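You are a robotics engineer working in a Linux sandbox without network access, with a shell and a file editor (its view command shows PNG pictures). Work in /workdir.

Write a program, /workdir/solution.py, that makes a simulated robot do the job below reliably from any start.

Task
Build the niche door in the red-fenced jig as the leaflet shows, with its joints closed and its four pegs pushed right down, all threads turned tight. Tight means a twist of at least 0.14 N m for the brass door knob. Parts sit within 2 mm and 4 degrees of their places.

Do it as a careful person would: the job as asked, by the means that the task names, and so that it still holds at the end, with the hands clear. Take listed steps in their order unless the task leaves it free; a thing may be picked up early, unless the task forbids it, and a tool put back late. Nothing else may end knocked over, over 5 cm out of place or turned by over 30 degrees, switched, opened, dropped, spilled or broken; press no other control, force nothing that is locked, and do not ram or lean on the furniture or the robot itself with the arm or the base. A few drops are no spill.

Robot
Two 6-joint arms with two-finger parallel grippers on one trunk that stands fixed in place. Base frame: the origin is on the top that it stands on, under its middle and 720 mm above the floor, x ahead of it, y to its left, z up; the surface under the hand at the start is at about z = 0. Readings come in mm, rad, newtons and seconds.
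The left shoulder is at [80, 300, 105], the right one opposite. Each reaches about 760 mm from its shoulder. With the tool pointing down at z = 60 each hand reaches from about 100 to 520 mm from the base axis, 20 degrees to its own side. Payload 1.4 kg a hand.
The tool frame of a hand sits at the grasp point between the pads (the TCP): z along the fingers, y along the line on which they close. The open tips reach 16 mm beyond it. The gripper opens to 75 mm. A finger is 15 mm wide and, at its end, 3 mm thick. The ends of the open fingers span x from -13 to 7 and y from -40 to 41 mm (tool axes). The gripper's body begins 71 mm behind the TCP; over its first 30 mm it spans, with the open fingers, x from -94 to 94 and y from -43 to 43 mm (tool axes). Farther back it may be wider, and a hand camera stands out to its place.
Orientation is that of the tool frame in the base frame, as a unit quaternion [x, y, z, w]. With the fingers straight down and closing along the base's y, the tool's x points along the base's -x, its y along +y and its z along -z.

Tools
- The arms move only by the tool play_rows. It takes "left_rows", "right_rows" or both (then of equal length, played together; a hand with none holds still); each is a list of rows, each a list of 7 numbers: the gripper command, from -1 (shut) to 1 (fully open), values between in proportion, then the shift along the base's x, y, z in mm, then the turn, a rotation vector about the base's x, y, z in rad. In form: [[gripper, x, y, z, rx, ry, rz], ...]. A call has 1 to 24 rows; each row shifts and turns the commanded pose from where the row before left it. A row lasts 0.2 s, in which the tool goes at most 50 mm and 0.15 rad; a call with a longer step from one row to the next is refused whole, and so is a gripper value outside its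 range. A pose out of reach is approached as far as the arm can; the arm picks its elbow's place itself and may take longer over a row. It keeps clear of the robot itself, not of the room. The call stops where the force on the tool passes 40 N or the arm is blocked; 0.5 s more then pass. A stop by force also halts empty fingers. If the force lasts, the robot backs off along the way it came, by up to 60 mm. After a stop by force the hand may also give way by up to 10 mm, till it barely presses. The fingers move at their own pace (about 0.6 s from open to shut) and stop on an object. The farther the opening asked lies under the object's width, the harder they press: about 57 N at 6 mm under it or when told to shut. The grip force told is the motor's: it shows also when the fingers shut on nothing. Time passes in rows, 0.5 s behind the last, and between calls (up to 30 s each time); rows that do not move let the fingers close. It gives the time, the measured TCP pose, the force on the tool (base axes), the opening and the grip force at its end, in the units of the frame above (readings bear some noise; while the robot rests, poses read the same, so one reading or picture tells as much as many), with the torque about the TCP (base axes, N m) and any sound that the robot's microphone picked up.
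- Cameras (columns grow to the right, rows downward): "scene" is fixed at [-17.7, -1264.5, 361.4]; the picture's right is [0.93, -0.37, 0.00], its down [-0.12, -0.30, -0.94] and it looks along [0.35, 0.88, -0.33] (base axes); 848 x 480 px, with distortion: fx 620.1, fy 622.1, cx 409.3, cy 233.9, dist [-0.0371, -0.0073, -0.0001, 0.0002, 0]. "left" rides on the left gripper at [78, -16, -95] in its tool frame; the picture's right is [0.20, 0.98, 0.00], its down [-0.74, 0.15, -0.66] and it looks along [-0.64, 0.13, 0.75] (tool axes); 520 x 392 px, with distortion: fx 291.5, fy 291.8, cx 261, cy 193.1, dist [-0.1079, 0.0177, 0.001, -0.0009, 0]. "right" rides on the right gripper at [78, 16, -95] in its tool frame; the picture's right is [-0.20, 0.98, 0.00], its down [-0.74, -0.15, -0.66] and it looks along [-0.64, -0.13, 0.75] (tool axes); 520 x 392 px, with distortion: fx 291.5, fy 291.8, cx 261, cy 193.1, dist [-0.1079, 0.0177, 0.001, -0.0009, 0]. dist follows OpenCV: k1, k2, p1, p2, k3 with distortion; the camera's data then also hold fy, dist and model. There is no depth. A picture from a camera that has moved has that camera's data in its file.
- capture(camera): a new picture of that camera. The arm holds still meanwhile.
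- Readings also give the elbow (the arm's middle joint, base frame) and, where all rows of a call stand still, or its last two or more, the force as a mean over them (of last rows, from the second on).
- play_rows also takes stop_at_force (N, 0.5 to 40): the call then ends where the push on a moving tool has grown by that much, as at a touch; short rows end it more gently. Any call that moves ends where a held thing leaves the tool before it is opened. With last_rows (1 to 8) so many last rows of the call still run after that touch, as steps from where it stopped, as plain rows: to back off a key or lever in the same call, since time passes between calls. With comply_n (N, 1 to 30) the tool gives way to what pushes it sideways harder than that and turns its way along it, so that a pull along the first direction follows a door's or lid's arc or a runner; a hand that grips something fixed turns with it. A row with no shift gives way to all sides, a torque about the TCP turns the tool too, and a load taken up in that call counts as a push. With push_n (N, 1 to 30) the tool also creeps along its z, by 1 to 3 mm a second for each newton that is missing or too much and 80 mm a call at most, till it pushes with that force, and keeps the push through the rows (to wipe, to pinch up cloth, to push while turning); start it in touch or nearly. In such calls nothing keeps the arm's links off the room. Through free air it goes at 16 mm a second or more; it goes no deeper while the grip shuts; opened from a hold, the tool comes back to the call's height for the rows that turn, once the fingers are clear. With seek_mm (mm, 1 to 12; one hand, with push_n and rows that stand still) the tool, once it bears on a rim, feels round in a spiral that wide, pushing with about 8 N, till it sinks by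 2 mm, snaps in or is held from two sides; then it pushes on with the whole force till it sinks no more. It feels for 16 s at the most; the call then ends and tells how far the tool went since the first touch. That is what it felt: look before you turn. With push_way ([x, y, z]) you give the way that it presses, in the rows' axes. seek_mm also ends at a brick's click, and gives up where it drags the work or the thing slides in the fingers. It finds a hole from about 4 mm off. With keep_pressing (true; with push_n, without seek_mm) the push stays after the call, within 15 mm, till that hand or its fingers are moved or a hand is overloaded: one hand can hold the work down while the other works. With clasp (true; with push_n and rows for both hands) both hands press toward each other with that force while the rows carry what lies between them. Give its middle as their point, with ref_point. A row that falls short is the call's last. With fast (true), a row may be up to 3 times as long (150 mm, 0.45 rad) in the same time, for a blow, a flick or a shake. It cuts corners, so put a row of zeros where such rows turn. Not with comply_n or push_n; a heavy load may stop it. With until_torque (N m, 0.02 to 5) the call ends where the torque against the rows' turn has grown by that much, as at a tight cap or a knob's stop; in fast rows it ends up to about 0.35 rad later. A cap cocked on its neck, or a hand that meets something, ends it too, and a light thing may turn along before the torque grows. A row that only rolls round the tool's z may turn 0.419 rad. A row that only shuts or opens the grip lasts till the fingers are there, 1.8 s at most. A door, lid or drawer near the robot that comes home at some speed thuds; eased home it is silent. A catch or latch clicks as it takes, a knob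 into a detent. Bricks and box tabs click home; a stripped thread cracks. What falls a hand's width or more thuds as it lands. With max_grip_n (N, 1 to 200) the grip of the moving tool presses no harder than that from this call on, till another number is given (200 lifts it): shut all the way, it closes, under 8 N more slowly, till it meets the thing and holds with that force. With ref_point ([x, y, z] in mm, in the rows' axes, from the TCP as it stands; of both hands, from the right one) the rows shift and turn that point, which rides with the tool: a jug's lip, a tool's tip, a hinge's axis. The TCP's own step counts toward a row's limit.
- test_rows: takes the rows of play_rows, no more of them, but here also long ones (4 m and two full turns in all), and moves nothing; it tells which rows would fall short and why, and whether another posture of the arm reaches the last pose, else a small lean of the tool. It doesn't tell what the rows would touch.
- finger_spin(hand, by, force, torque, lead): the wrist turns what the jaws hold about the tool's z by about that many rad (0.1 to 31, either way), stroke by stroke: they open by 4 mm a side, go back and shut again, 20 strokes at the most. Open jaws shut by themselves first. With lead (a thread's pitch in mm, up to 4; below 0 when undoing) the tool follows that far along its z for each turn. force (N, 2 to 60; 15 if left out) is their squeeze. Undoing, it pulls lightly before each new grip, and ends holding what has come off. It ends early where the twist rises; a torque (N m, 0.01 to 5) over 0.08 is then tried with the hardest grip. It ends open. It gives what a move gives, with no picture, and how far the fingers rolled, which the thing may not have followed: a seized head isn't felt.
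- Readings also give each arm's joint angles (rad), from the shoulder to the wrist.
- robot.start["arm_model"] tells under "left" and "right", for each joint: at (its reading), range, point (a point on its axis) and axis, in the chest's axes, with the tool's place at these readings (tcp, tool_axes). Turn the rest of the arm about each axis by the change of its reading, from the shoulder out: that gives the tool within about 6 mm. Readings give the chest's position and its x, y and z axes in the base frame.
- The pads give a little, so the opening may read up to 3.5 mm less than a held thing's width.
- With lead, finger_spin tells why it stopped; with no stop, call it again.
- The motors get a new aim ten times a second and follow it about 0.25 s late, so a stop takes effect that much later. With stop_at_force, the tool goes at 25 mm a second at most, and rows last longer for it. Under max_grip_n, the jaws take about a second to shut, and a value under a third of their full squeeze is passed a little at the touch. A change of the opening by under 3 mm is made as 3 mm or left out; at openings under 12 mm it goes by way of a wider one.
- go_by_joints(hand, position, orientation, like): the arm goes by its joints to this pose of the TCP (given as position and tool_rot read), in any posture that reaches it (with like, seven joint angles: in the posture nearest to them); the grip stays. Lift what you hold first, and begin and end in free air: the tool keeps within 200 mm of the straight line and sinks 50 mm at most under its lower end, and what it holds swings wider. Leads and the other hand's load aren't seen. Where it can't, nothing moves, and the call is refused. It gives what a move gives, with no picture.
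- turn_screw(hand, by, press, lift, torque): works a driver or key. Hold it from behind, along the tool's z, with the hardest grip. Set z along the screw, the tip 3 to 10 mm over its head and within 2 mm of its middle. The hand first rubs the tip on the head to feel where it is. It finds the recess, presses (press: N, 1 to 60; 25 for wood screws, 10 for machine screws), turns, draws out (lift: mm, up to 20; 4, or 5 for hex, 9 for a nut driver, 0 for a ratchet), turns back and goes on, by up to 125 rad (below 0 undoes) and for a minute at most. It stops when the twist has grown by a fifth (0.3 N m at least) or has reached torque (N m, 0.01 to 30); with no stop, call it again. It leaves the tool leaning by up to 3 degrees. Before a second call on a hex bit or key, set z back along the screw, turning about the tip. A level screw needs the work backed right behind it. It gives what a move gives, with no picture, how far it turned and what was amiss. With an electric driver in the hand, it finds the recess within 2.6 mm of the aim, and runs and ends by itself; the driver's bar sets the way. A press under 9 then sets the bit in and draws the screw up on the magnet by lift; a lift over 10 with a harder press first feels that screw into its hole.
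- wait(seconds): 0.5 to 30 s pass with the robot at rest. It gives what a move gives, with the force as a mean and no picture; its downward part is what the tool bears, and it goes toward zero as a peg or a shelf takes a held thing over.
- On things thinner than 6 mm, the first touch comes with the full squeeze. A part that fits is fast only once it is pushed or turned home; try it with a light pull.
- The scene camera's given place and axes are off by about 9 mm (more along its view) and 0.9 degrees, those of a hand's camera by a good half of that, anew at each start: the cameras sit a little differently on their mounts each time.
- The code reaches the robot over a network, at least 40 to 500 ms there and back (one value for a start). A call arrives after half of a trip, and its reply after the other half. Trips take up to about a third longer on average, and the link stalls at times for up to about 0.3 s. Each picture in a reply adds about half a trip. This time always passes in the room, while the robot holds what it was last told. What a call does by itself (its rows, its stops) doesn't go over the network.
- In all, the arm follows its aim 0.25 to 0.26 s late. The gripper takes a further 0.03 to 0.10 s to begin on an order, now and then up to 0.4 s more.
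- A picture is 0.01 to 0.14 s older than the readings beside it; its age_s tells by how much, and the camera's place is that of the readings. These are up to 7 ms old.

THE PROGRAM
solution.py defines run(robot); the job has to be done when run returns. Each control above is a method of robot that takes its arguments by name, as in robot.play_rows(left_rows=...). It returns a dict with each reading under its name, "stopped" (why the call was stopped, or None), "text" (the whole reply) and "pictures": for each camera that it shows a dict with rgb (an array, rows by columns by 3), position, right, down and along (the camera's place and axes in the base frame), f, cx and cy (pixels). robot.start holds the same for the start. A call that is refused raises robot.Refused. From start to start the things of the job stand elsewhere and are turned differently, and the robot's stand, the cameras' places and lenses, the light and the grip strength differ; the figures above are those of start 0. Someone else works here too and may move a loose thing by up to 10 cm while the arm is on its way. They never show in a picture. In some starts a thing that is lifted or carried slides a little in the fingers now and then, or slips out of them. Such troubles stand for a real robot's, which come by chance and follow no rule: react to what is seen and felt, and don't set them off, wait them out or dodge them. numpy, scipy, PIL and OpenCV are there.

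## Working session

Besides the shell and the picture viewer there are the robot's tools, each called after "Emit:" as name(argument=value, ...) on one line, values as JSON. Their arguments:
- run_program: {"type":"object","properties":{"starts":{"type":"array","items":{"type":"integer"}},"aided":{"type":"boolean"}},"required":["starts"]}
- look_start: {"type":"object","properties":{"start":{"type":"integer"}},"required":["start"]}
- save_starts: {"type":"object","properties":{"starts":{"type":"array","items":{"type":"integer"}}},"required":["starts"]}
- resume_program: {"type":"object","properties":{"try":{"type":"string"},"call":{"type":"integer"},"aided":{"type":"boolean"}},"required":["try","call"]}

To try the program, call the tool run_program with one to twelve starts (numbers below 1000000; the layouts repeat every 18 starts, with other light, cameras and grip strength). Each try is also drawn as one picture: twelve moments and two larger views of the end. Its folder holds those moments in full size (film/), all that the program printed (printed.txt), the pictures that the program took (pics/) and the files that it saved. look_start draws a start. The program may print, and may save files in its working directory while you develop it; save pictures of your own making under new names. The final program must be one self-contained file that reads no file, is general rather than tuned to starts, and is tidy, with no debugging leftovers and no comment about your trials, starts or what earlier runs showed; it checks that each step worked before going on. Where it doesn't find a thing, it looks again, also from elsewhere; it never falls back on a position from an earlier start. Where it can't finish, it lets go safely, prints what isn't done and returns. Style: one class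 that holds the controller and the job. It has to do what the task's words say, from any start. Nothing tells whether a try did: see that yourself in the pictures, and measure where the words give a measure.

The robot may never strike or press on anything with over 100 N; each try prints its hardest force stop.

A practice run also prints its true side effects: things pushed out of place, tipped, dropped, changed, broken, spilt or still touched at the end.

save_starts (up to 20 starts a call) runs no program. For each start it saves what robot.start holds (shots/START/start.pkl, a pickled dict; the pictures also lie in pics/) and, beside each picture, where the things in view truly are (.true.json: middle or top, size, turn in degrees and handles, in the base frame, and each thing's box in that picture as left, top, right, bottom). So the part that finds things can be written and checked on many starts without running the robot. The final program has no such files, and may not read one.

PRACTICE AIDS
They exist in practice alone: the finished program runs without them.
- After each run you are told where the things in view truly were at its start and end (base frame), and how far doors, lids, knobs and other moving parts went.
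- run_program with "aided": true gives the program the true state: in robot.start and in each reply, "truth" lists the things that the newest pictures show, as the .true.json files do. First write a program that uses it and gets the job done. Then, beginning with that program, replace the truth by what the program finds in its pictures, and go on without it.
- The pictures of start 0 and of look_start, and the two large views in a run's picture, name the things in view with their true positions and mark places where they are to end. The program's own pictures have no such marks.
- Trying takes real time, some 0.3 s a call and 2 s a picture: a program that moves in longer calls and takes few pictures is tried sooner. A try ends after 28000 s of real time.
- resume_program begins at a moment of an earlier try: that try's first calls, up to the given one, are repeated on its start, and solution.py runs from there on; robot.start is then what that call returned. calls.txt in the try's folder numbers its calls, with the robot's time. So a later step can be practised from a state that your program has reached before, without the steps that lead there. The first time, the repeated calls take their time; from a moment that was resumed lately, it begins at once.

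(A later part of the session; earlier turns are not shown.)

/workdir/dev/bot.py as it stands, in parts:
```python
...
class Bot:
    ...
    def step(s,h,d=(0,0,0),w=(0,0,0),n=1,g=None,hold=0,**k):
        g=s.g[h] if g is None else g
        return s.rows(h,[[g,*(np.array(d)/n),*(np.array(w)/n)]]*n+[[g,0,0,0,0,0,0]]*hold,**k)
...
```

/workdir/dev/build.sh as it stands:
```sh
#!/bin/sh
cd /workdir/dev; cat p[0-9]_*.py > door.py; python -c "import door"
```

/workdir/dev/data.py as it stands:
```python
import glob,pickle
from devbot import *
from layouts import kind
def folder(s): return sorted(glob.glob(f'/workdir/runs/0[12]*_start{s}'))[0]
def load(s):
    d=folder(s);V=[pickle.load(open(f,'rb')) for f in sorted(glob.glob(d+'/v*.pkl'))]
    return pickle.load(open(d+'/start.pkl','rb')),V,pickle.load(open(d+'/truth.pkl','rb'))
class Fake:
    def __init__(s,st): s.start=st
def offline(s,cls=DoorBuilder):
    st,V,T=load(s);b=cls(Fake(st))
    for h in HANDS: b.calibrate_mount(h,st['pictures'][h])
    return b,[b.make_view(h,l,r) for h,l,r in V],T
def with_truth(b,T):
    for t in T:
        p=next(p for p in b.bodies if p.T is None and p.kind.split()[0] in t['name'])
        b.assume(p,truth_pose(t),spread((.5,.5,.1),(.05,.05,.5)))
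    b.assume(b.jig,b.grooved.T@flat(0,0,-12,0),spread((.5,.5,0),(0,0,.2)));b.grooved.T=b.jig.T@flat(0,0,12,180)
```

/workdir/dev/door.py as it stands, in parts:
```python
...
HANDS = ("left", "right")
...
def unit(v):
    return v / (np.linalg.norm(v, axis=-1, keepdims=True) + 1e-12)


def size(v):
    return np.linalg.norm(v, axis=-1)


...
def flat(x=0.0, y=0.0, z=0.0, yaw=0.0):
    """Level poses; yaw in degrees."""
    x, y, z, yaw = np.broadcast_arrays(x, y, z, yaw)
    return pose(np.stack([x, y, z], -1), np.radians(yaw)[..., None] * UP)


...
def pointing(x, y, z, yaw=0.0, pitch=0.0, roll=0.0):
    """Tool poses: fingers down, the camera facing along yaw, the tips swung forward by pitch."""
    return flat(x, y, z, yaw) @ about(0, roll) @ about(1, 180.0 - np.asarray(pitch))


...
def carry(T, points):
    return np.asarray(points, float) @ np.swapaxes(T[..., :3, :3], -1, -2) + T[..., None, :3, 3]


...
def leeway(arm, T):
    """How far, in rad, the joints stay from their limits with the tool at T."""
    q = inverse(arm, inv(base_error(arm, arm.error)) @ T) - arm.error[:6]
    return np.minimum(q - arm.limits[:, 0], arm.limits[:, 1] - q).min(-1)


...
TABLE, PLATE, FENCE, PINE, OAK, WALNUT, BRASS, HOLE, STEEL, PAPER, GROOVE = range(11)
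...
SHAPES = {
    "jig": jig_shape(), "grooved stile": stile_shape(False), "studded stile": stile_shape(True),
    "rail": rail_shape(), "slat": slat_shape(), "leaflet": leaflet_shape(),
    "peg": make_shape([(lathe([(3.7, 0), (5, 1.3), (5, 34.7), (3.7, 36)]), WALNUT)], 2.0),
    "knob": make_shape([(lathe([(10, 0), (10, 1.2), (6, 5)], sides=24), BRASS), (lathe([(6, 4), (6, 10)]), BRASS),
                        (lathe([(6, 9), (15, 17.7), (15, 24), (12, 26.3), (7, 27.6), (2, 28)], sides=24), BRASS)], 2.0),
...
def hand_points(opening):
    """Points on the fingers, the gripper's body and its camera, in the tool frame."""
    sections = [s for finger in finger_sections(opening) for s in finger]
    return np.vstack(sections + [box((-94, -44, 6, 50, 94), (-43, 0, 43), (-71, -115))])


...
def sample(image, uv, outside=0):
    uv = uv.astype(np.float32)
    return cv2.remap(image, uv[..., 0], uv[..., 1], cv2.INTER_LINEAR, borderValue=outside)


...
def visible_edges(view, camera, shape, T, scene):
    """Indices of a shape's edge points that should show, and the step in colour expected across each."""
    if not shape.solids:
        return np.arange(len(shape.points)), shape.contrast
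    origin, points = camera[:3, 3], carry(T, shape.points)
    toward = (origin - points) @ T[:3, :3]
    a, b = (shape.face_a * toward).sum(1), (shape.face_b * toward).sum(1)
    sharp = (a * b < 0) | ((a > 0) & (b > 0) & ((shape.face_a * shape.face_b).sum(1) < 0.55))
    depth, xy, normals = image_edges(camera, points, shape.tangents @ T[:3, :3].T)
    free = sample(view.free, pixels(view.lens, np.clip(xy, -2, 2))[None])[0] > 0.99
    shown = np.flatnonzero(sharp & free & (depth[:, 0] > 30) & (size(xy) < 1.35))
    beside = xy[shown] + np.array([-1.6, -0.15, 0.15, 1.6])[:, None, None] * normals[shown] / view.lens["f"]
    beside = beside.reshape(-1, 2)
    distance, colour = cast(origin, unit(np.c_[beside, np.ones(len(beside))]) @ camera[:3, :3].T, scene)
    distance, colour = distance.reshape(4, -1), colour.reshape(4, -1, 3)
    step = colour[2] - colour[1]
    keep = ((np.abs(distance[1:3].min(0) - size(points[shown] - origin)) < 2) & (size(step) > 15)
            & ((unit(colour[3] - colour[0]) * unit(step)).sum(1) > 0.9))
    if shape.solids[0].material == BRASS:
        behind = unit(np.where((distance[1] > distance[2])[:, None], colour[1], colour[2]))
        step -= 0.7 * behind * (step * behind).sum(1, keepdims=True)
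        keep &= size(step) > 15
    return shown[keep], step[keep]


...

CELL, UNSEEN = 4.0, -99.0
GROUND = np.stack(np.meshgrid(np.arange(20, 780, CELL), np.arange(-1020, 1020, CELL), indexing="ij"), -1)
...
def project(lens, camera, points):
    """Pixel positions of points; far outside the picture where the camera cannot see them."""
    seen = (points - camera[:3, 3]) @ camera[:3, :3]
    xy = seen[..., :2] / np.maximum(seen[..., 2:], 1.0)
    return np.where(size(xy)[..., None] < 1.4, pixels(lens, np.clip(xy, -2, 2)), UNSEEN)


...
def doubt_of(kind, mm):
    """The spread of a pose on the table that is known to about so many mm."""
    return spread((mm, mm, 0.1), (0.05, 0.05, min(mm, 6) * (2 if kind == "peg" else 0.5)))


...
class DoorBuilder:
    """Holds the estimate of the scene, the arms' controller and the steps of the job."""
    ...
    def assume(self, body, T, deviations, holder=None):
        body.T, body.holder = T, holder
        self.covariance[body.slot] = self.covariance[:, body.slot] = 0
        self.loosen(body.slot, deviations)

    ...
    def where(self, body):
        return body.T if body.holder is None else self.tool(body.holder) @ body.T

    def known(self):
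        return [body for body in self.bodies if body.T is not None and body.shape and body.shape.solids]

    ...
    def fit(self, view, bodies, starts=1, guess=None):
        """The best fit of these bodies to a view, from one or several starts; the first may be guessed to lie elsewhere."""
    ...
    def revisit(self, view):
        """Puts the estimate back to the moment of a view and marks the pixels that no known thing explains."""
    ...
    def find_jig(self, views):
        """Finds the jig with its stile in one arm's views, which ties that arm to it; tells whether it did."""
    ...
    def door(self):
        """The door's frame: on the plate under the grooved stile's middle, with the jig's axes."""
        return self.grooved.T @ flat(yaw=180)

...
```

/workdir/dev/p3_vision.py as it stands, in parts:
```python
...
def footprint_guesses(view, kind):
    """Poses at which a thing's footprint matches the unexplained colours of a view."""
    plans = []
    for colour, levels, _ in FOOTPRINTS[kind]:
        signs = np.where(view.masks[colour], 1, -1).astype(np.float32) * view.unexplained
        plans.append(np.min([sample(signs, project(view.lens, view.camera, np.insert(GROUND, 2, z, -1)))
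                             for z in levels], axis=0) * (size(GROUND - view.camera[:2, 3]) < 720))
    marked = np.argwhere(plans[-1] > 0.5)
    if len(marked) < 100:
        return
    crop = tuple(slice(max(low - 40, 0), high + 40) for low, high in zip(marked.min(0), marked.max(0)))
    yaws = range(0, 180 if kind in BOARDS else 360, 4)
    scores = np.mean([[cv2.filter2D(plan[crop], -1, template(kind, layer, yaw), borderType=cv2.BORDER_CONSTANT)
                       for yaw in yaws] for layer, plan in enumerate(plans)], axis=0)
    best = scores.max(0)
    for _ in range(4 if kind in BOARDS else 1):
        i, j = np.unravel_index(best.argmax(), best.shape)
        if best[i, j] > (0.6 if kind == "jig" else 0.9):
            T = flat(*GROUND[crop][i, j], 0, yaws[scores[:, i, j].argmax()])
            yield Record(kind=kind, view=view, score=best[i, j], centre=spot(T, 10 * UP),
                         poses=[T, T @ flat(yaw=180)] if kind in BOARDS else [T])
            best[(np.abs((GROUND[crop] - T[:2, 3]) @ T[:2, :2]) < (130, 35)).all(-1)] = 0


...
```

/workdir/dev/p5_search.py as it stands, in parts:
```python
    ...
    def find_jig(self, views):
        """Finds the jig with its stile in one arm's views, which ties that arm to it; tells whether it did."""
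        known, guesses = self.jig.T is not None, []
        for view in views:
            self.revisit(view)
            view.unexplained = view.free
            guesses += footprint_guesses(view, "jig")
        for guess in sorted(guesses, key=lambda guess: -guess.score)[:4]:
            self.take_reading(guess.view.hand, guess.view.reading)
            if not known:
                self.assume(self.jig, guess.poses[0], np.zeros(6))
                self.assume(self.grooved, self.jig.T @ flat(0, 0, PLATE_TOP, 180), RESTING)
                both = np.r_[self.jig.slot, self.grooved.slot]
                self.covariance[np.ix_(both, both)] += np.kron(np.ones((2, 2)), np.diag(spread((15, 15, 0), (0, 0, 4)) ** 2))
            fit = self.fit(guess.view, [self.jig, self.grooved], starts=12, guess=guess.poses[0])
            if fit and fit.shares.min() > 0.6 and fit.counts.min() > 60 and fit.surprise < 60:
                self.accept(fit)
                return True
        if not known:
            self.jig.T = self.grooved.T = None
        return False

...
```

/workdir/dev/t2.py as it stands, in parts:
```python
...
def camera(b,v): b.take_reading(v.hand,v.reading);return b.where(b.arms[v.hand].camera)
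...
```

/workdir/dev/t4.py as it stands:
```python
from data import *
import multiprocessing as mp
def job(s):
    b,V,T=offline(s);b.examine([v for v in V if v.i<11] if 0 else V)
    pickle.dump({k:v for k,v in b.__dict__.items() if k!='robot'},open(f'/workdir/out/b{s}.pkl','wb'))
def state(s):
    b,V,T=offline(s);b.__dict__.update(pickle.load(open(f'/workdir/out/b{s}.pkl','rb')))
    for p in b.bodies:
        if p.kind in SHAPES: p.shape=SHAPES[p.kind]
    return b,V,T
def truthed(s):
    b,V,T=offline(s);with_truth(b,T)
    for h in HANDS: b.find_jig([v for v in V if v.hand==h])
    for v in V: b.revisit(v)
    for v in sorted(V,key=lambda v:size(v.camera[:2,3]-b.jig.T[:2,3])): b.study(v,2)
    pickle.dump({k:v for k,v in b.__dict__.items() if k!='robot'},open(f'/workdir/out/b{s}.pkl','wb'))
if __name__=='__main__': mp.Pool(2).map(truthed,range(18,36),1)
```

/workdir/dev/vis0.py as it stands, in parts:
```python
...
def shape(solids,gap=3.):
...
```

View /workdir/out/a.png

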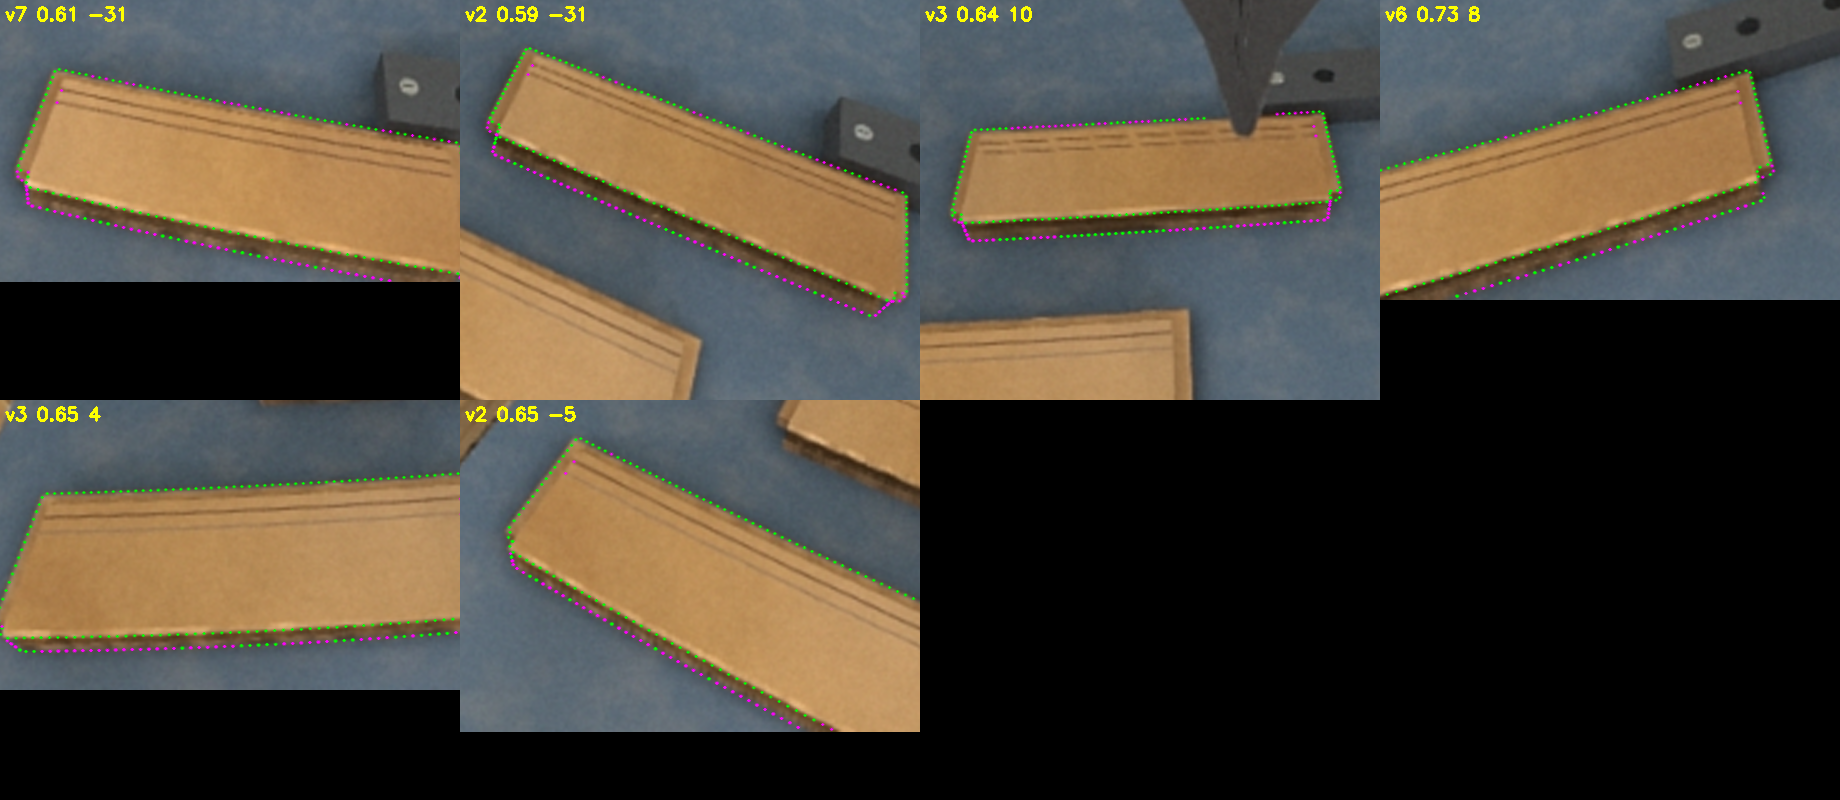

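```bash
cd /workdir/dev; export OMP_NUM_THREADS=1 OPENBLAS_NUM_THREADS=1; python - <<'EOF'
s=open('p3_vision.py').read()
a=s.index("    if shape.solids[0].material == BRASS:");b=s.index("    return shown[keep], step[keep]")
s=s[:a]+'''    order = np.where(distance[1] > distance[2], 1.0, -1.0)[:, None]
    behind = unit(np.where(order > 0, colour[1], colour[2]))
    darker = (order * step * behind).sum(1, keepdims=True)
    step -= np.where((darker < 0) & (np.abs(distance[1] - distance[2]) > -1)[:, None] & (size(step - order * darker * behind) > PF[1])[:, None], PF[0], 0) * order * darker * behind
'''+s[b:]
s=s.replace("CELL, UNSEEN","PF = (0.7, 20)\nCELL, UNSEEN")
open('p3_vision.py','w').write(s)
EOF
./build.sh; cat > t6.py <<'EOF'
from t4 import *
import door
P=((0,0),(.4,0),(.7,0),(.7,25))
def job(s):
    b,V,T=state(s);K=[]
    for v in V[::2]:
        b.revisit(v)
        for p in b.known():
            if size(v.camera[:3,3]-p.T[:3,3])>520 or p.kind=='leaflet' or sample(v.free,project(v.lens,v.camera,p.T[None,None,:3,3]))[0,0]<1: continue
            b.assume(p,p.T,doubt_of(p.kind,2));r=[]
            for pf in P:
                door.PF=pf;f=b.fit(v,[p],1)
                if f and f.counts[0]>20: r.append((f.shares[0],f.support/f.counts[0]))
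            if len(r)==len(P): K.append((p.kind,r))
    return K
if __name__=='__main__':
    R=sum(mp.Pool(2).map(job,range(18,36),1),[])
    for k in SHAPES:
        X=np.array([r for kk,r in R if kk==k])
        if len(X): print(k,len(X),' | '.join('%.2f %.2f %.2f s%.2f'%(*np.percentile(X[:,j,0],[3,15,50]),X[:,j,1].mean()) for j in range(len(P))))
EOF
time python t6.py
```

```text
jig 77 0.52 0.73 0.90 s0.55 | 0.58 0.75 0.92 s0.58 | 0.57 0.79 0.93 s0.60 | 0.51 0.73 0.90 s0.57
grooved stile 76 0.75 0.85 0.95 s0.69 | 0.75 0.86 0.95 s0.69 | 0.76 0.86 0.95 s0.69 | 0.75 0.86 0.95 s0.69
studded stile 62 0.70 0.87 0.94 s0.67 | 0.73 0.89 0.95 s0.73 | 0.75 0.90 0.95 s0.72 | 0.75 0.89 0.95 s0.71
rail 105 0.71 0.79 0.90 s0.55 | 0.76 0.82 0.94 s0.61 | 0.75 0.83 0.93 s0.63 | 0.73 0.82 0.93 s0.62
slat 173 0.62 0.75 0.89 s0.50 | 0.69 0.81 0.93 s0.55 | 0.71 0.78 0.92 s0.52 | 0.71 0.78 0.91 s0.52
peg 209 0.48 0.83 0.97 s0.53 | 0.58 0.87 1.00 s0.55 | 0.66 0.88 1.00 s0.54 | 0.66 0.88 1.00 s0.54
knob 55 0.58 0.67 0.79 s0.24 | 0.75 0.83 0.88 s0.39 | 0.82 0.84 0.91 s0.48 | 0.82 0.84 0.91 s0.48
real	0m50.967s
user	1m37.073s
sys	0m0.475s
```

```bash
cd /workdir/dev; export OMP_NUM_THREADS=1 OPENBLAS_NUM_THREADS=1; python - <<'EOF'
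s=open('p3_vision.py').read()
a=s.index("    order = np.where(distance[1]");b=s.index("    return shown[keep], step[keep]")
s=s[:a]+'''    # An outline that is darker than its background is told from its shadow by hue more than by brightness.
    inward = np.where(distance[1] > distance[2], 1.0, -1.0)[:, None]
    background = unit(np.where(inward > 0, colour[1], colour[2]))
    step -= 0.6 * inward * background * np.minimum((inward * step * background).sum(1, keepdims=True), 0)
'''+s[b:]
s=s.replace("PF = (0.7, 20)\n","")
open('p3_vision.py','w').write(s)
EOF
./build.sh; cat > t8.py <<'EOF'
from t3 import *
class C(B):
    def fit(s,view,bodies,starts=1,guess=None):
        f=super().fit(view,bodies,starts,guess)
        if guess is not None: s.o.append('v%d %s %s s%.0f'%((view.i,f.shares,f.counts,f.surprise) if f else (view.i,0,0,0)))
        return f
def job(s):
    b,V,T=offline(s,C);b.o=[]
    for i,v in enumerate(V): v.i=i
    for h in HANDS:
        W=[v for v in V if v.i%17<11 and v.hand==h];G=[]
        for v in W: b.revisit(v);v.unexplained=v.free;G+=[g.score for g in footprint_guesses(v,'jig')]
        b.o.append(np.array(sorted(G)[::-1][:4]));b.o.append(b.find_jig(W))
    print(s,*b.o,flush=True)
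if __name__=='__main__': mp.Pool(2).map(job,range(18,36),1)
EOF
python t8.py | sort -n
```

```text
18 [1.07 1.07 0.97] v6 [0.93 0.88] [671 177] s8 True [1.24 0.99 0.88] v21 [0.97 0.97] [337 221] s5 True
19 [1.03 1.02 0.96] v6 [0.98 0.99] [653 162] s9 True [1.36 1.12 1.01 0.65] v21 [0.96 0.98] [393 227] s5 True
20 [1.33 1.16 1.   0.92] v4 [0.9  0.98] [521 211] s3 True [0.71 0.67] v23 [0.93 0.91] [446 412] s13 True
21 [1.4  1.18 0.85 0.76] v5 [0.98 1.  ] [872 224] s6 True [1.3  1.23 0.99 0.96] v21 [0.98 0.68] [431 451] s7 True
22 [1.33 1.05 0.85 0.84] v4 [0.99 0.94] [478 278] s1 True [0.75 0.73 0.7 ] v22 [1.   0.92] [565 164] s4 True
23 [1.23 1.11 0.9  0.84] v4 [0.79 0.95] [475 228] s5 True [0.78 0.63] v21 [0.85 0.88] [475 367] s5 True
24 [1.38 1.04 0.87 0.65] v4 [0.98 0.98] [574 224] s2 True [0.79 0.78 0.66] v22 [0.97 0.89] [452 259] s1 True
25 [0.97 0.73 0.67 0.66] v3 [0.53 0.91] [442 110] s7 v4 [0.95 0.8 ] [327 196] s8 True [0.74] v23 [0.95 0.92] [455 370] s5 True
26 [0.94 0.77 0.71] v3 [0.92 0.98] [430 124] s6 True [0.74] v23 [0.95 0.94] [421 356] s4 True
27 [1.24 0.9  0.86 0.83] v4 [0.98 0.92] [471 233] s7 True [0.61 0.61 0.6 ] v22 [0.91 0.76] [545 211] s5 True
28 [1.43 1.29 0.8  0.75] v5 [0.79 0.99] [863 217] s3 True [1.22 1.13 1.06 0.98] v22 [0.93 0.91] [399 306] s2 True
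29 [1.32 1.15 0.89 0.87] v4 [0.95 0.94] [486 252] s3 True [0.64 0.62] v23 [0.61 0.85] [457 358] s5 True
30 [0.99 0.98 0.78 0.73] v4 [0.7  0.98] [377 249] s4 True [0.69 0.61 0.6 ] v23 [0.81 0.82] [450 366] s4 True
31 [1.15 1.11 0.82 0.79] v4 [0.89 1.  ] [477 213] s5 True [0.71 0.7  0.68] v22 [0.9  0.93] [559 194] s4 True
32 [1.32 1.11 0.84 0.66] v5 [0.95 0.98] [901 225] s4 True [1.2  0.98 0.93 0.83] v22 [0.97 0.97] [354 277] s3 True
33 [1.08 0.95 0.72 0.65] v4 [0.86 0.79] [448 271] s7 True [0.82 0.68] v22 [0.82 0.78] [536 246] s4 True
34 [0.97 0.89 0.77 0.69] v3 [0.91 1.  ] [451  97] s8 True [0.67] v23 [0.92 0.87] [431 341] s5 True
35 [1.16 0.85 0.77] v6 [0.91 0.99] [634 157] s8 True [1.42 1.01 0.97 0.63] v21 [0.99 0.97] [383 223] s2 True
```

```bash
cd /workdir/dev; sed -i 's/(0.6 if kind == "jig" else 0.9)/(0.35 if kind == "jig" else 0.9)/' p3_vision.py; sed -i 's/-guess.score)\[:4\]:/-guess.score)[:6]:/' p5_search.py; ./build.sh
python - <<'EOF'
from data import *
st,V,T=load(18);b=DoorBuilder(Fake(st));arm=b.arms['right'];print(np.degrees(arm.limits).round(),arm.links,arm.shoulder,arm.wrist)
r=np.arange(100,800,2.)
for pitch in(0,10,20,28,32,36,40,44,48,52,60):
    o=[]
    for z in(20,35,55,70,90):
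        ok=leeway(arm,flat(*arm.base)@pointing(r,0,z,0,pitch))>.05;o.append((r[ok].min(),r[ok].max()) if ok.any() else None)
    low=carry(pointing(0,0,0,0,pitch),hand_points(50))[:,2].min()
    print(pitch,np.array(o).astype(int).tolist(),'lowest',round(low,1))
for rr in(283,383,402,439):
    y=np.arange(-180,180,2);ok=leeway(arm,flat(*arm.base)@pointing(rr,0,56,y,0))>.05;print(rr,y[ok].min(),y[ok].max(),ok.sum()*2)
EOF
cat ../start0/pics/000_left.json | head -30
```

```text
[[-148.  173.]
 [ -88.  118.]
 [  31.  175.]
 [ -88.   88.]
 [   2.  178.]
 [-118.  118.]] [264.04 252.27  73.98] 20.00099997500125 [ -44.04    0.01 -166.35]
0 [[100, 460], [100, 454], [100, 440], [100, 430], [100, 412]] lowest -16.0
10 [[100, 500], [100, 494], [100, 488], [100, 480], [100, 472]] lowest -16.9
20 [[100, 544], [100, 538], [100, 532], [100, 524], [100, 516]] lowest -17.3
28 [[100, 580], [100, 574], [100, 568], [100, 562], [100, 552]] lowest -17.2
32 [[100, 598], [100, 592], [100, 586], [100, 580], [100, 572]] lowest -17.1
36 [[100, 614], [100, 610], [100, 604], [100, 598], [100, 590]] lowest -16.8
40 [[108, 632], [100, 628], [100, 622], [100, 616], [100, 608]] lowest -16.5
44 [[126, 648], [120, 644], [108, 638], [100, 634], [100, 626]] lowest -16.1
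48 [[144, 664], [138, 662], [128, 656], [120, 652], [106, 644]] lowest -22.3
52 [[160, 680], [156, 678], [148, 672], [140, 668], [126, 662]] lowest -30.4
60 [[272, 708], [248, 706], [182, 702], [176, 698], [166, 692]] lowest -45.9
283 -122 122 246
383 -120 120 242
402 -120 120 242
439 -120 120 242
{"position": [321.0, 280.2, 213.8], "right": [-0.2053, 0.9787, 0.0038], "down": [0.757, 0.1563, 0.6344], "along": [0.6203, 0.1331, -0.773], "f": 291.5, "cx": 261.0, "cy": 193.1, "fy": 291.8, "dist": [-0.1079, 0.0177, 0.001, -0.0009, 0], "model": "radial", "age_s": 0.05}
```

```bash
cd /workdir; ls; ls dev; wc -l dev/*.py
```

```text
dev
out
pics
runs
shots
solution.py
start0
__pycache__
bot.py
build.sh
c1.py
c2.py
data.py
dbg.py
devbot.py
door.py
edgestat.py
fing.pkl
fing.py
geo.py
geo2.py
geo3.py
grid.py
jigobs.pkl
kerr.py
kin.py
layouts.py
list.py
mont.py
p1_geometry.py
p2_shapes.py
p3_vision.py
p4_class.py
p5_search.py
p6_handling.py
p7_job.py
p8_pegs.py
partobs.pkl
sheet.py
show.py
stiff.py
t1.py
t2.py
t3.py
t4.py
t5.py
t6.py
t7.py
t8.py
vis0.py
    40 dev/bot.py
    11 dev/c1.py
    32 dev/c2.py
    18 dev/data.py
    17 dev/dbg.py
    79 dev/devbot.py
  1327 dev/door.py
    35 dev/edgestat.py
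    70 dev/fing.py
    53 dev/geo.py
    41 dev/geo2.py
    28 dev/geo3.py
    17 dev/grid.py
    35 dev/kerr.py
    42 dev/kin.py
    23 dev/layouts.py
    10 dev/list.py
    12 dev/mont.py
   197 dev/p1_geometry.py
   122 dev/p2_shapes.py
   263 dev/p3_vision.py
   285 dev/p4_class.py
   113 dev/p5_search.py
   165 dev/p6_handling.py
   142 dev/p7_job.py
    40 dev/p8_pegs.py
     6 dev/sheet.py
     8 dev/show.py
    25 dev/stiff.py
    19 dev/t1.py
    16 dev/t2.py
    30 dev/t3.py
    17 dev/t4.py
    20 dev/t5.py
    20 dev/t6.py
    20 dev/t7.py
    15 dev/t8.py
   133 dev/vis0.py
  3546 total
```

```bash
cd /workdir/dev; cat p1_geometry.py p2_shapes.py
```

```text
"""Builds the niche door in its jig, guided by the two hand cameras.

Lengths are in mm and poses are 4x4 matrices in the base frame. One Kalman filter holds the arms' errors,
the cameras' mounts and the pose of every part; each picture refines it by fitting the edges of solid models.
"""
from functools import cache
from types import SimpleNamespace as Record

import cv2
import numpy as np
from scipy.spatial import ConvexHull
from scipy.spatial.transform import Rotation

HANDS = ("left", "right")
UP = np.array([0.0, 0.0, 1.0])


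# ---------------------------------------------------------------- poses

def unit(v):
    return v / (np.linalg.norm(v, axis=-1, keepdims=True) + 1e-12)


def size(v):
    return np.linalg.norm(v, axis=-1)


def pose(position=(0, 0, 0), turn=(0, 0, 0)):
    """Poses from positions and rotation vectors."""
    position, turn = np.broadcast_arrays(np.asarray(position, float), np.asarray(turn, float))
    out = np.zeros(position.shape[:-1] + (4, 4))
    out[..., :3, :3] = Rotation.from_rotvec(turn.reshape(-1, 3).copy()).as_matrix().reshape(out[..., :3, :3].shape)
    out[..., :3, 3] = position
    out[..., 3, 3] = 1
    return out


def frame(position, axes):
    return pose(position, Rotation.from_matrix(np.transpose(axes)).as_rotvec())


def flat(x=0.0, y=0.0, z=0.0, yaw=0.0):
    """Level poses; yaw in degrees."""
    x, y, z, yaw = np.broadcast_arrays(x, y, z, yaw)
    return pose(np.stack([x, y, z], -1), np.radians(yaw)[..., None] * UP)


def about(axis, degrees):
    return pose(turn=np.radians(np.asarray(degrees, float))[..., None] * np.eye(3)[axis])


def pointing(x, y, z, yaw=0.0, pitch=0.0, roll=0.0):
    """Tool poses: fingers down, the camera facing along yaw, the tips swung forward by pitch."""
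    return flat(x, y, z, yaw) @ about(0, roll) @ about(1, 180.0 - np.asarray(pitch))


def inv(T):
    return np.linalg.inv(T)


def carry(T, points):
    return np.asarray(points, float) @ np.swapaxes(T[..., :3, :3], -1, -2) + T[..., None, :3, 3]


def spot(T, point):
    return T[..., :3, :3] @ np.asarray(point, float) + T[..., :3, 3]


def moved(T, step):
    """T shifted by step[:3] and turned about its own origin by step[3:], in base axes."""
    step = np.asarray(step, float)
    out = pose(turn=step[..., 3:] if step.shape[-1] == 6 else np.zeros_like(step)) @ T
    out[..., :3, 3] = T[..., :3, 3] + step[..., :3]
    return out


def between(A, B):
    """The step that moves A to B."""
    turn = B[..., :3, :3] @ np.swapaxes(A[..., :3, :3], -1, -2)
    turn = Rotation.from_matrix(turn.reshape(-1, 3, 3)).as_rotvec().reshape(turn.shape[:-1])
    return np.concatenate([B[..., :3, 3] - A[..., :3, 3], turn], -1)


def heading(T):
    return np.degrees(np.arctan2(T[..., 1, 0], T[..., 0, 0]))


def wrap(degrees):
    return (degrees + 180) % 360 - 180


def spread(shift, turn):
    """Six standard deviations from mm and degrees."""
    return np.r_[np.broadcast_to(shift, 3), np.radians(np.broadcast_to(turn, 3))]


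def combinations(*values):
    return [v.ravel() for v in np.meshgrid(*values, indexing="ij")]


# ---------------------------------------------------------------- arms

JOINTS = [0, 1, 3, 4, 5, 6]
# An arm's errors: joint offsets, joint flex per N m, base shift and tilt, and the slack of the present posture.
ERROR_MEAN = np.r_[np.zeros(6), 0, 1e-3, 7e-4, 0.0115, 0.005, 0, np.zeros(12)]
SLACK = spread(0.5, 0.14)
STIFFNESS = np.array([80e3, 80e3, 80e3, 11e3, 11e3, 10e3])
ERROR_SPREAD = np.r_[np.radians([0.7, 0.9, 0.9, 2.2, 1.2, 2.2]), 0, 3e-4, 5e-4, 2e-3, 2e-3, 0,
                     spread((9, 4, 3), 0.7), SLACK]


def arm_geometry(model, chest):
    points = carry(chest, np.array(model["point"])[JOINTS])
    axes = unit(np.array(model["axis"])[JOINTS]) @ chest[:3, :3].T
    tool = chest @ frame(model["tcp"], model["tool_axes"])
    wrist = points[5] + axes[5] * ((points[4] - points[5]) @ axes[5])
    arm = Record(at=np.array(model["at"])[JOINTS], limits=np.array(model["range"])[JOINTS], points=points, axes=axes,
                 tool=tool, wrist=spot(inv(tool), wrist), shoulder=size((points[1] - points[0])[:2]),
                 links=size(np.diff([*points[1:4], wrist], axis=0)), base=points[0] * [1, 1, 0],
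                 masses=[(1, points[1:3].mean(0), 1.4), (2, points[2:4].mean(0), 1.0), (3, points[3:5].mean(0), 0.45),
                         (4, points[5], 0.4), (5, spot(tool, (-44, 0, -90)), 0.7)])
    arm.zero = link_angles(arm, tool)
    arm.signs = np.sign(link_angles(arm, forward(arm, arm.at + 0.05)[-1]) - arm.zero)
    arm.limits[2, 0] = arm.at[2] - arm.zero[2] + 0.3
    return arm


def forward(arm, q):
    """How each of the six links has moved at joint angles q, followed by the tool's pose."""
    chain, T = [], np.eye(4)
    for i in range(6):
        turn = pose(turn=(q[..., i, None] - arm.at[i]) * arm.axes[i])
        turn[..., :3, 3] = arm.points[i] - turn[..., :3, :3] @ arm.points[i]
        T = T @ turn
        chain.append(T)
    return chain + [T @ arm.tool]


def link_angles(arm, T):
    """Closed-form posture for tool poses, elbow up; the elbow is straight where they are out of reach."""
    wrist = spot(T, arm.wrist) - arm.base - arm.points[1, 2] * UP
    out = unit(wrist * [1, 1, 0])
    side, z = np.cross(UP, out), T[..., :3, 2]
    lean = np.arctan2((z * out).sum(-1), -z[..., 2])
    r = size(wrist[..., :2]) - arm.shoulder - arm.links[2] * np.sin(lean)
    h = wrist[..., 2] + arm.links[2] * np.cos(lean)
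    a, b = arm.links[:2]
    elbow = np.arccos(np.clip((r * r + h * h - a * a - b * b) / (2 * a * b), -1, 1))
    upper = np.arctan2(r, h) - np.arctan2(b * np.sin(elbow), a + b * np.cos(elbow))
    back = unit(np.cross(side, z))
    roll = np.arctan2((T[..., :3, 1] * back).sum(-1), (T[..., :3, 0] * back).sum(-1))
    return np.stack([np.arctan2(out[..., 1], out[..., 0]), upper, elbow, np.pi - lean - upper - elbow,
                     np.arcsin(np.clip((z * side).sum(-1), -1, 1)), roll], -1)


def inverse(arm, T):
    return arm.at + arm.signs * (link_angles(arm, T) - arm.zero)


def joint_errors(arm, q, error):
    chain, torque = forward(arm, q), np.zeros(np.shape(q))
    for j in range(1, 5):
        for link, centre, mass in arm.masses[j - 1:]:
            lever = (spot(chain[link], centre) - spot(chain[j], arm.points[j])) / 1000
            torque[..., j] += (np.cross(lever, -9.81 * mass * UP) * (chain[j][..., :3, :3] @ arm.axes[j])).sum(-1)
    return error[..., :6] + error[..., 6:12] * torque


def base_error(arm, error):
    return pose(arm.points[0] + error[..., 12:15], error[..., 15:18]) @ pose(-arm.points[0])


def true_tool(arm, error):
    """Where the tool really is at the arm's present readings."""
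    bent = forward(arm, arm.q + joint_errors(arm, arm.q, error))[-1]
    T = moved(arm.read, between(forward(arm, arm.q)[-1], bent))
    return moved(base_error(arm, error) @ T, error[..., 18:])


def posture(arm, T):
    """The joint readings at which the tool really is at T."""
    q = inverse(arm, inv(base_error(arm, arm.error)) @ moved(T, -arm.error[18:]))
    return q - joint_errors(arm, q, arm.error)


def strain(arm, q, force):
    """How far the soft joints must be commanded beyond q for the fingertips to press with a force."""
    tips = spot(forward(arm, q + 1e-5 * np.eye(7, 6))[-1], (0, 0, 9))
    return (tips[:6] - tips[6]) / 1e-5 @ force / STIFFNESS


def leeway(arm, T):
    """How far, in rad, the joints stay from their limits with the tool at T."""
    q = inverse(arm, inv(base_error(arm, arm.error)) @ T) - arm.error[:6]
    return np.minimum(q - arm.limits[:, 0], arm.limits[:, 1] - q).min(-1)


# ---------------------------------------------------------------- solid models

TABLE, PLATE, FENCE, PINE, OAK, WALNUT, BRASS, HOLE, STEEL, PAPER, GROOVE = range(11)
COLOURS = np.array([(100, 130, 160), (82, 85, 88), (175, 65, 50), (230, 200, 145), (205, 155, 92), (125, 75, 50),
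                    (125, 92, 25), (70, 52, 30), (170, 170, 170), (240, 238, 230), (120, 88, 50)], float)
PLATE_TOP, RACK_TOP, RACK_DEPTH = 12.0, 17.7, 11.7


def box(x, y, z):
    return np.stack(combinations(x, y, z), 1).astype(float)


def lathe(profile, x=0.0, y=0.0, sides=16):
    angles = np.arange(sides) * 2 * np.pi / sides
    return np.array([(x + r * np.cos(a), y + r * np.sin(a), z) for r, z in profile for a in angles])


def holes(x, y, z, radius=5.1):
    return [(lathe([(radius, z - 0.5), (radius, z + 0.02)], side * x, y, 12), HOLE) for side in (-1, 1)]


def make_shape(solids, gap=3.0):
    """A model from convex solids (corners, material), with sample points along all of their edges."""
    pieces, samples = [], []
    for corners, material in solids:
        hull = ConvexHull(corners)
        faces = hull.equations
        distinct = [i for i in range(len(faces)) if not (faces[:i, :3] @ faces[i, :3] > 1 - 1e-7).any()]
        centre = (corners.min(0) + corners.max(0)) / 2
        pieces.append(Record(corners=corners, faces=faces[distinct], material=material, centre=centre,
                             radius=size(corners - centre).max()))
        for i, neighbours in enumerate(hull.neighbors):
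            for k, j in enumerate(neighbours):
                a, b = corners[np.delete(hull.simplices[i], k)]
                if j > i and faces[i, :3] @ faces[j, :3] < 1 - 1e-7 and size(b - a) > 0.8:
                    count = max(1, int(size(b - a) / gap))
                    samples += [(a + (b - a) * t, unit(b - a), faces[i, :3], faces[j, :3])
                                for t in (np.arange(count) + 0.5) / count]
    samples = np.array(samples)
    buried = [(samples[:, 0] @ piece.faces[:, :3].T + piece.faces[:, 3]).max(1) < -0.01 for piece in pieces]
    points, tangents, face_a, face_b = np.swapaxes(samples[~np.any(buried, axis=0)], 0, 1)
    return Record(solids=pieces, points=points, tangents=tangents, face_a=face_a, face_b=face_b)


def jig_shape():
    outline = [(126.1, 23.7), (141.9, 23.7), (141.9, -157.4), (131.1, -157.4), (126.1, -142.4)]
    fences = [np.array([(side * x, y, z) for x, y in outline for z in (PLATE_TOP, 18.6)]) for side in (-1, 1)]
    fences.append(box((-141.9, 141.9), (22.75, 44), (PLATE_TOP, 18.6)))
    plates = [box((-144.5, 144.5), (-286.4, 51.7), (0, PLATE_TOP)), box((82, 118), (87.3, 278.8), (0, RACK_TOP))]
    return make_shape([(c, PLATE) for c in plates] + [(c, FENCE) for c in fences], 4.0)


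def stile_shape(studded):
    solids = [(box((-125, 125), (-22.5, 22.5), (0, 19)), PINE)] + holes(103, 6.5, 19)
    if studded:
        solids += [(box(side * np.array([87.7, 119.3]), (22, 22.52), (5.7, 13.3)), GROOVE) for side in (-1, 1)]
        return make_shape(solids + [(lathe([(3, 19), (3, 30)], sides=10), STEEL)])
    return make_shape(solids + [(box((-119.3, 119.3), (22, 22.52), (5.7, 13.3)), GROOVE)])


def rail_shape():
    return make_shape([(box((-75.2, 75.2), (-22.5, 22.5), (0, 19)), PINE),
                       (box((-107, 107), (-16.6, 14.6), (6, 13)), PINE),
                       (box((-75.1, 75.1), (22, 22.52), (5.7, 13.3)), GROOVE)] + holes(91.3, -1, 13, 5.25))


def slat_shape():
    body = np.vstack([box((-79.7, 79.7), (-27.5, 21.4), (0, 15)), box((-79.7, 79.7), (-26.6, 21.4), (16,))])
    beads = [(box((-79, 79), (y - 0.55, y + 0.55), (15.5, 16.02)), WALNUT) for y in (8.95, 15.15)]
    return make_shape([(body, OAK), (box((-85.5, 85.5), (-21.5, 27.5), (6, 13)), OAK),
                       (box((-79.6, 79.6), (-27.52, -27), (0, 13.3)), GROOVE)] + beads)


def leaflet_shape():
    """The leaning board, in slices so that it also serves as an obstacle; its foot runs along y."""
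    slices = [box((0, 3), (-210, 210), (low, low + 26)) for low in np.arange(10) * 26]
    return make_shape([(corners + corners[:, 2:] * [0.578, 0, 0] + 5.1 * UP, PAPER) for corners in slices], 8.0)


SHAPES = {
    "jig": jig_shape(), "grooved stile": stile_shape(False), "studded stile": stile_shape(True),
    "rail": rail_shape(), "slat": slat_shape(), "leaflet": leaflet_shape(),
    "peg": make_shape([(lathe([(3.7, 0), (5, 1.3), (5, 34.7), (3.7, 36)]), WALNUT)], 2.0),
    "knob": make_shape([(lathe([(10, 0), (10, 1.2), (6, 5)], sides=24), BRASS), (lathe([(6, 4), (6, 10)]), BRASS),
                        (lathe([(6, 9), (15, 17.7), (15, 24), (12, 26.3), (7, 27.6), (2, 28)], sides=24), BRASS)], 2.0),
}

# Cross-sections of a finger: z, x from and to, thickness.
FINGER_SECTIONS = [(16, -8, 6.6, 2), (0, -18, 7, 4.5), (-15, -29, 7.4, 6.9), (-52, -56, 8, 22), (-68, -61, 7, 23.5)]


def finger_sections(opening):
    return [[box((x0, x1), side * (opening / 2 + np.array([0, thick])), (z,)) for z, x0, x1, thick in FINGER_SECTIONS]
            for side in (-1, 1)]


def finger_outline(opening):
    """The open fingers' silhouette as the hand camera sees it, dark against the background."""
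    lines = [((6.4, 1.68, 15.8), (7.4, 6.61, -15.4), 14, 1), ((7.4, 6.61, -15.4), (8.3, 20.15, -49.9), 20, 1),
             ((-7.75, -0.31, 11.8), (-44.1, 0.56, -36.3), 24, -1), ((6.4, 1.68, 15.8), (2.15, 0, 14.7), 1, -1)]
    rows = []
    for side in (-1, 1):
        for a, b, count, sign in lines:
            a, b = (np.array([a, b]) + [0, opening / 2, 0]) * [1, side, 1]
            rows += [(a + (b - a) * t, unit(b - a), np.full(3, -50.0 * side * sign))
                     for t in (np.arange(count) + 1) / (count + 1)]
    points, tangents, contrast = np.swapaxes(rows, 0, 1)
    return Record(solids=[], points=points, tangents=tangents, contrast=contrast)


def hand_points(opening):
    """Points on the fingers, the gripper's body and its camera, in the tool frame."""
    sections = [s for finger in finger_sections(opening) for s in finger]
    return np.vstack(sections + [box((-94, -44, 6, 50, 94), (-43, 0, 43), (-71, -115))])


def nominal_mount(hand):
    side = 1 if hand == "left" else -1
    return frame((77.6, -16.3 * side, -94.3), [(0.2027 * side, 0.9792, 0), (-0.7375, 0.153 * side, -0.6576),
                                               (-0.6435, 0.133 * side, 0.7534)])
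```

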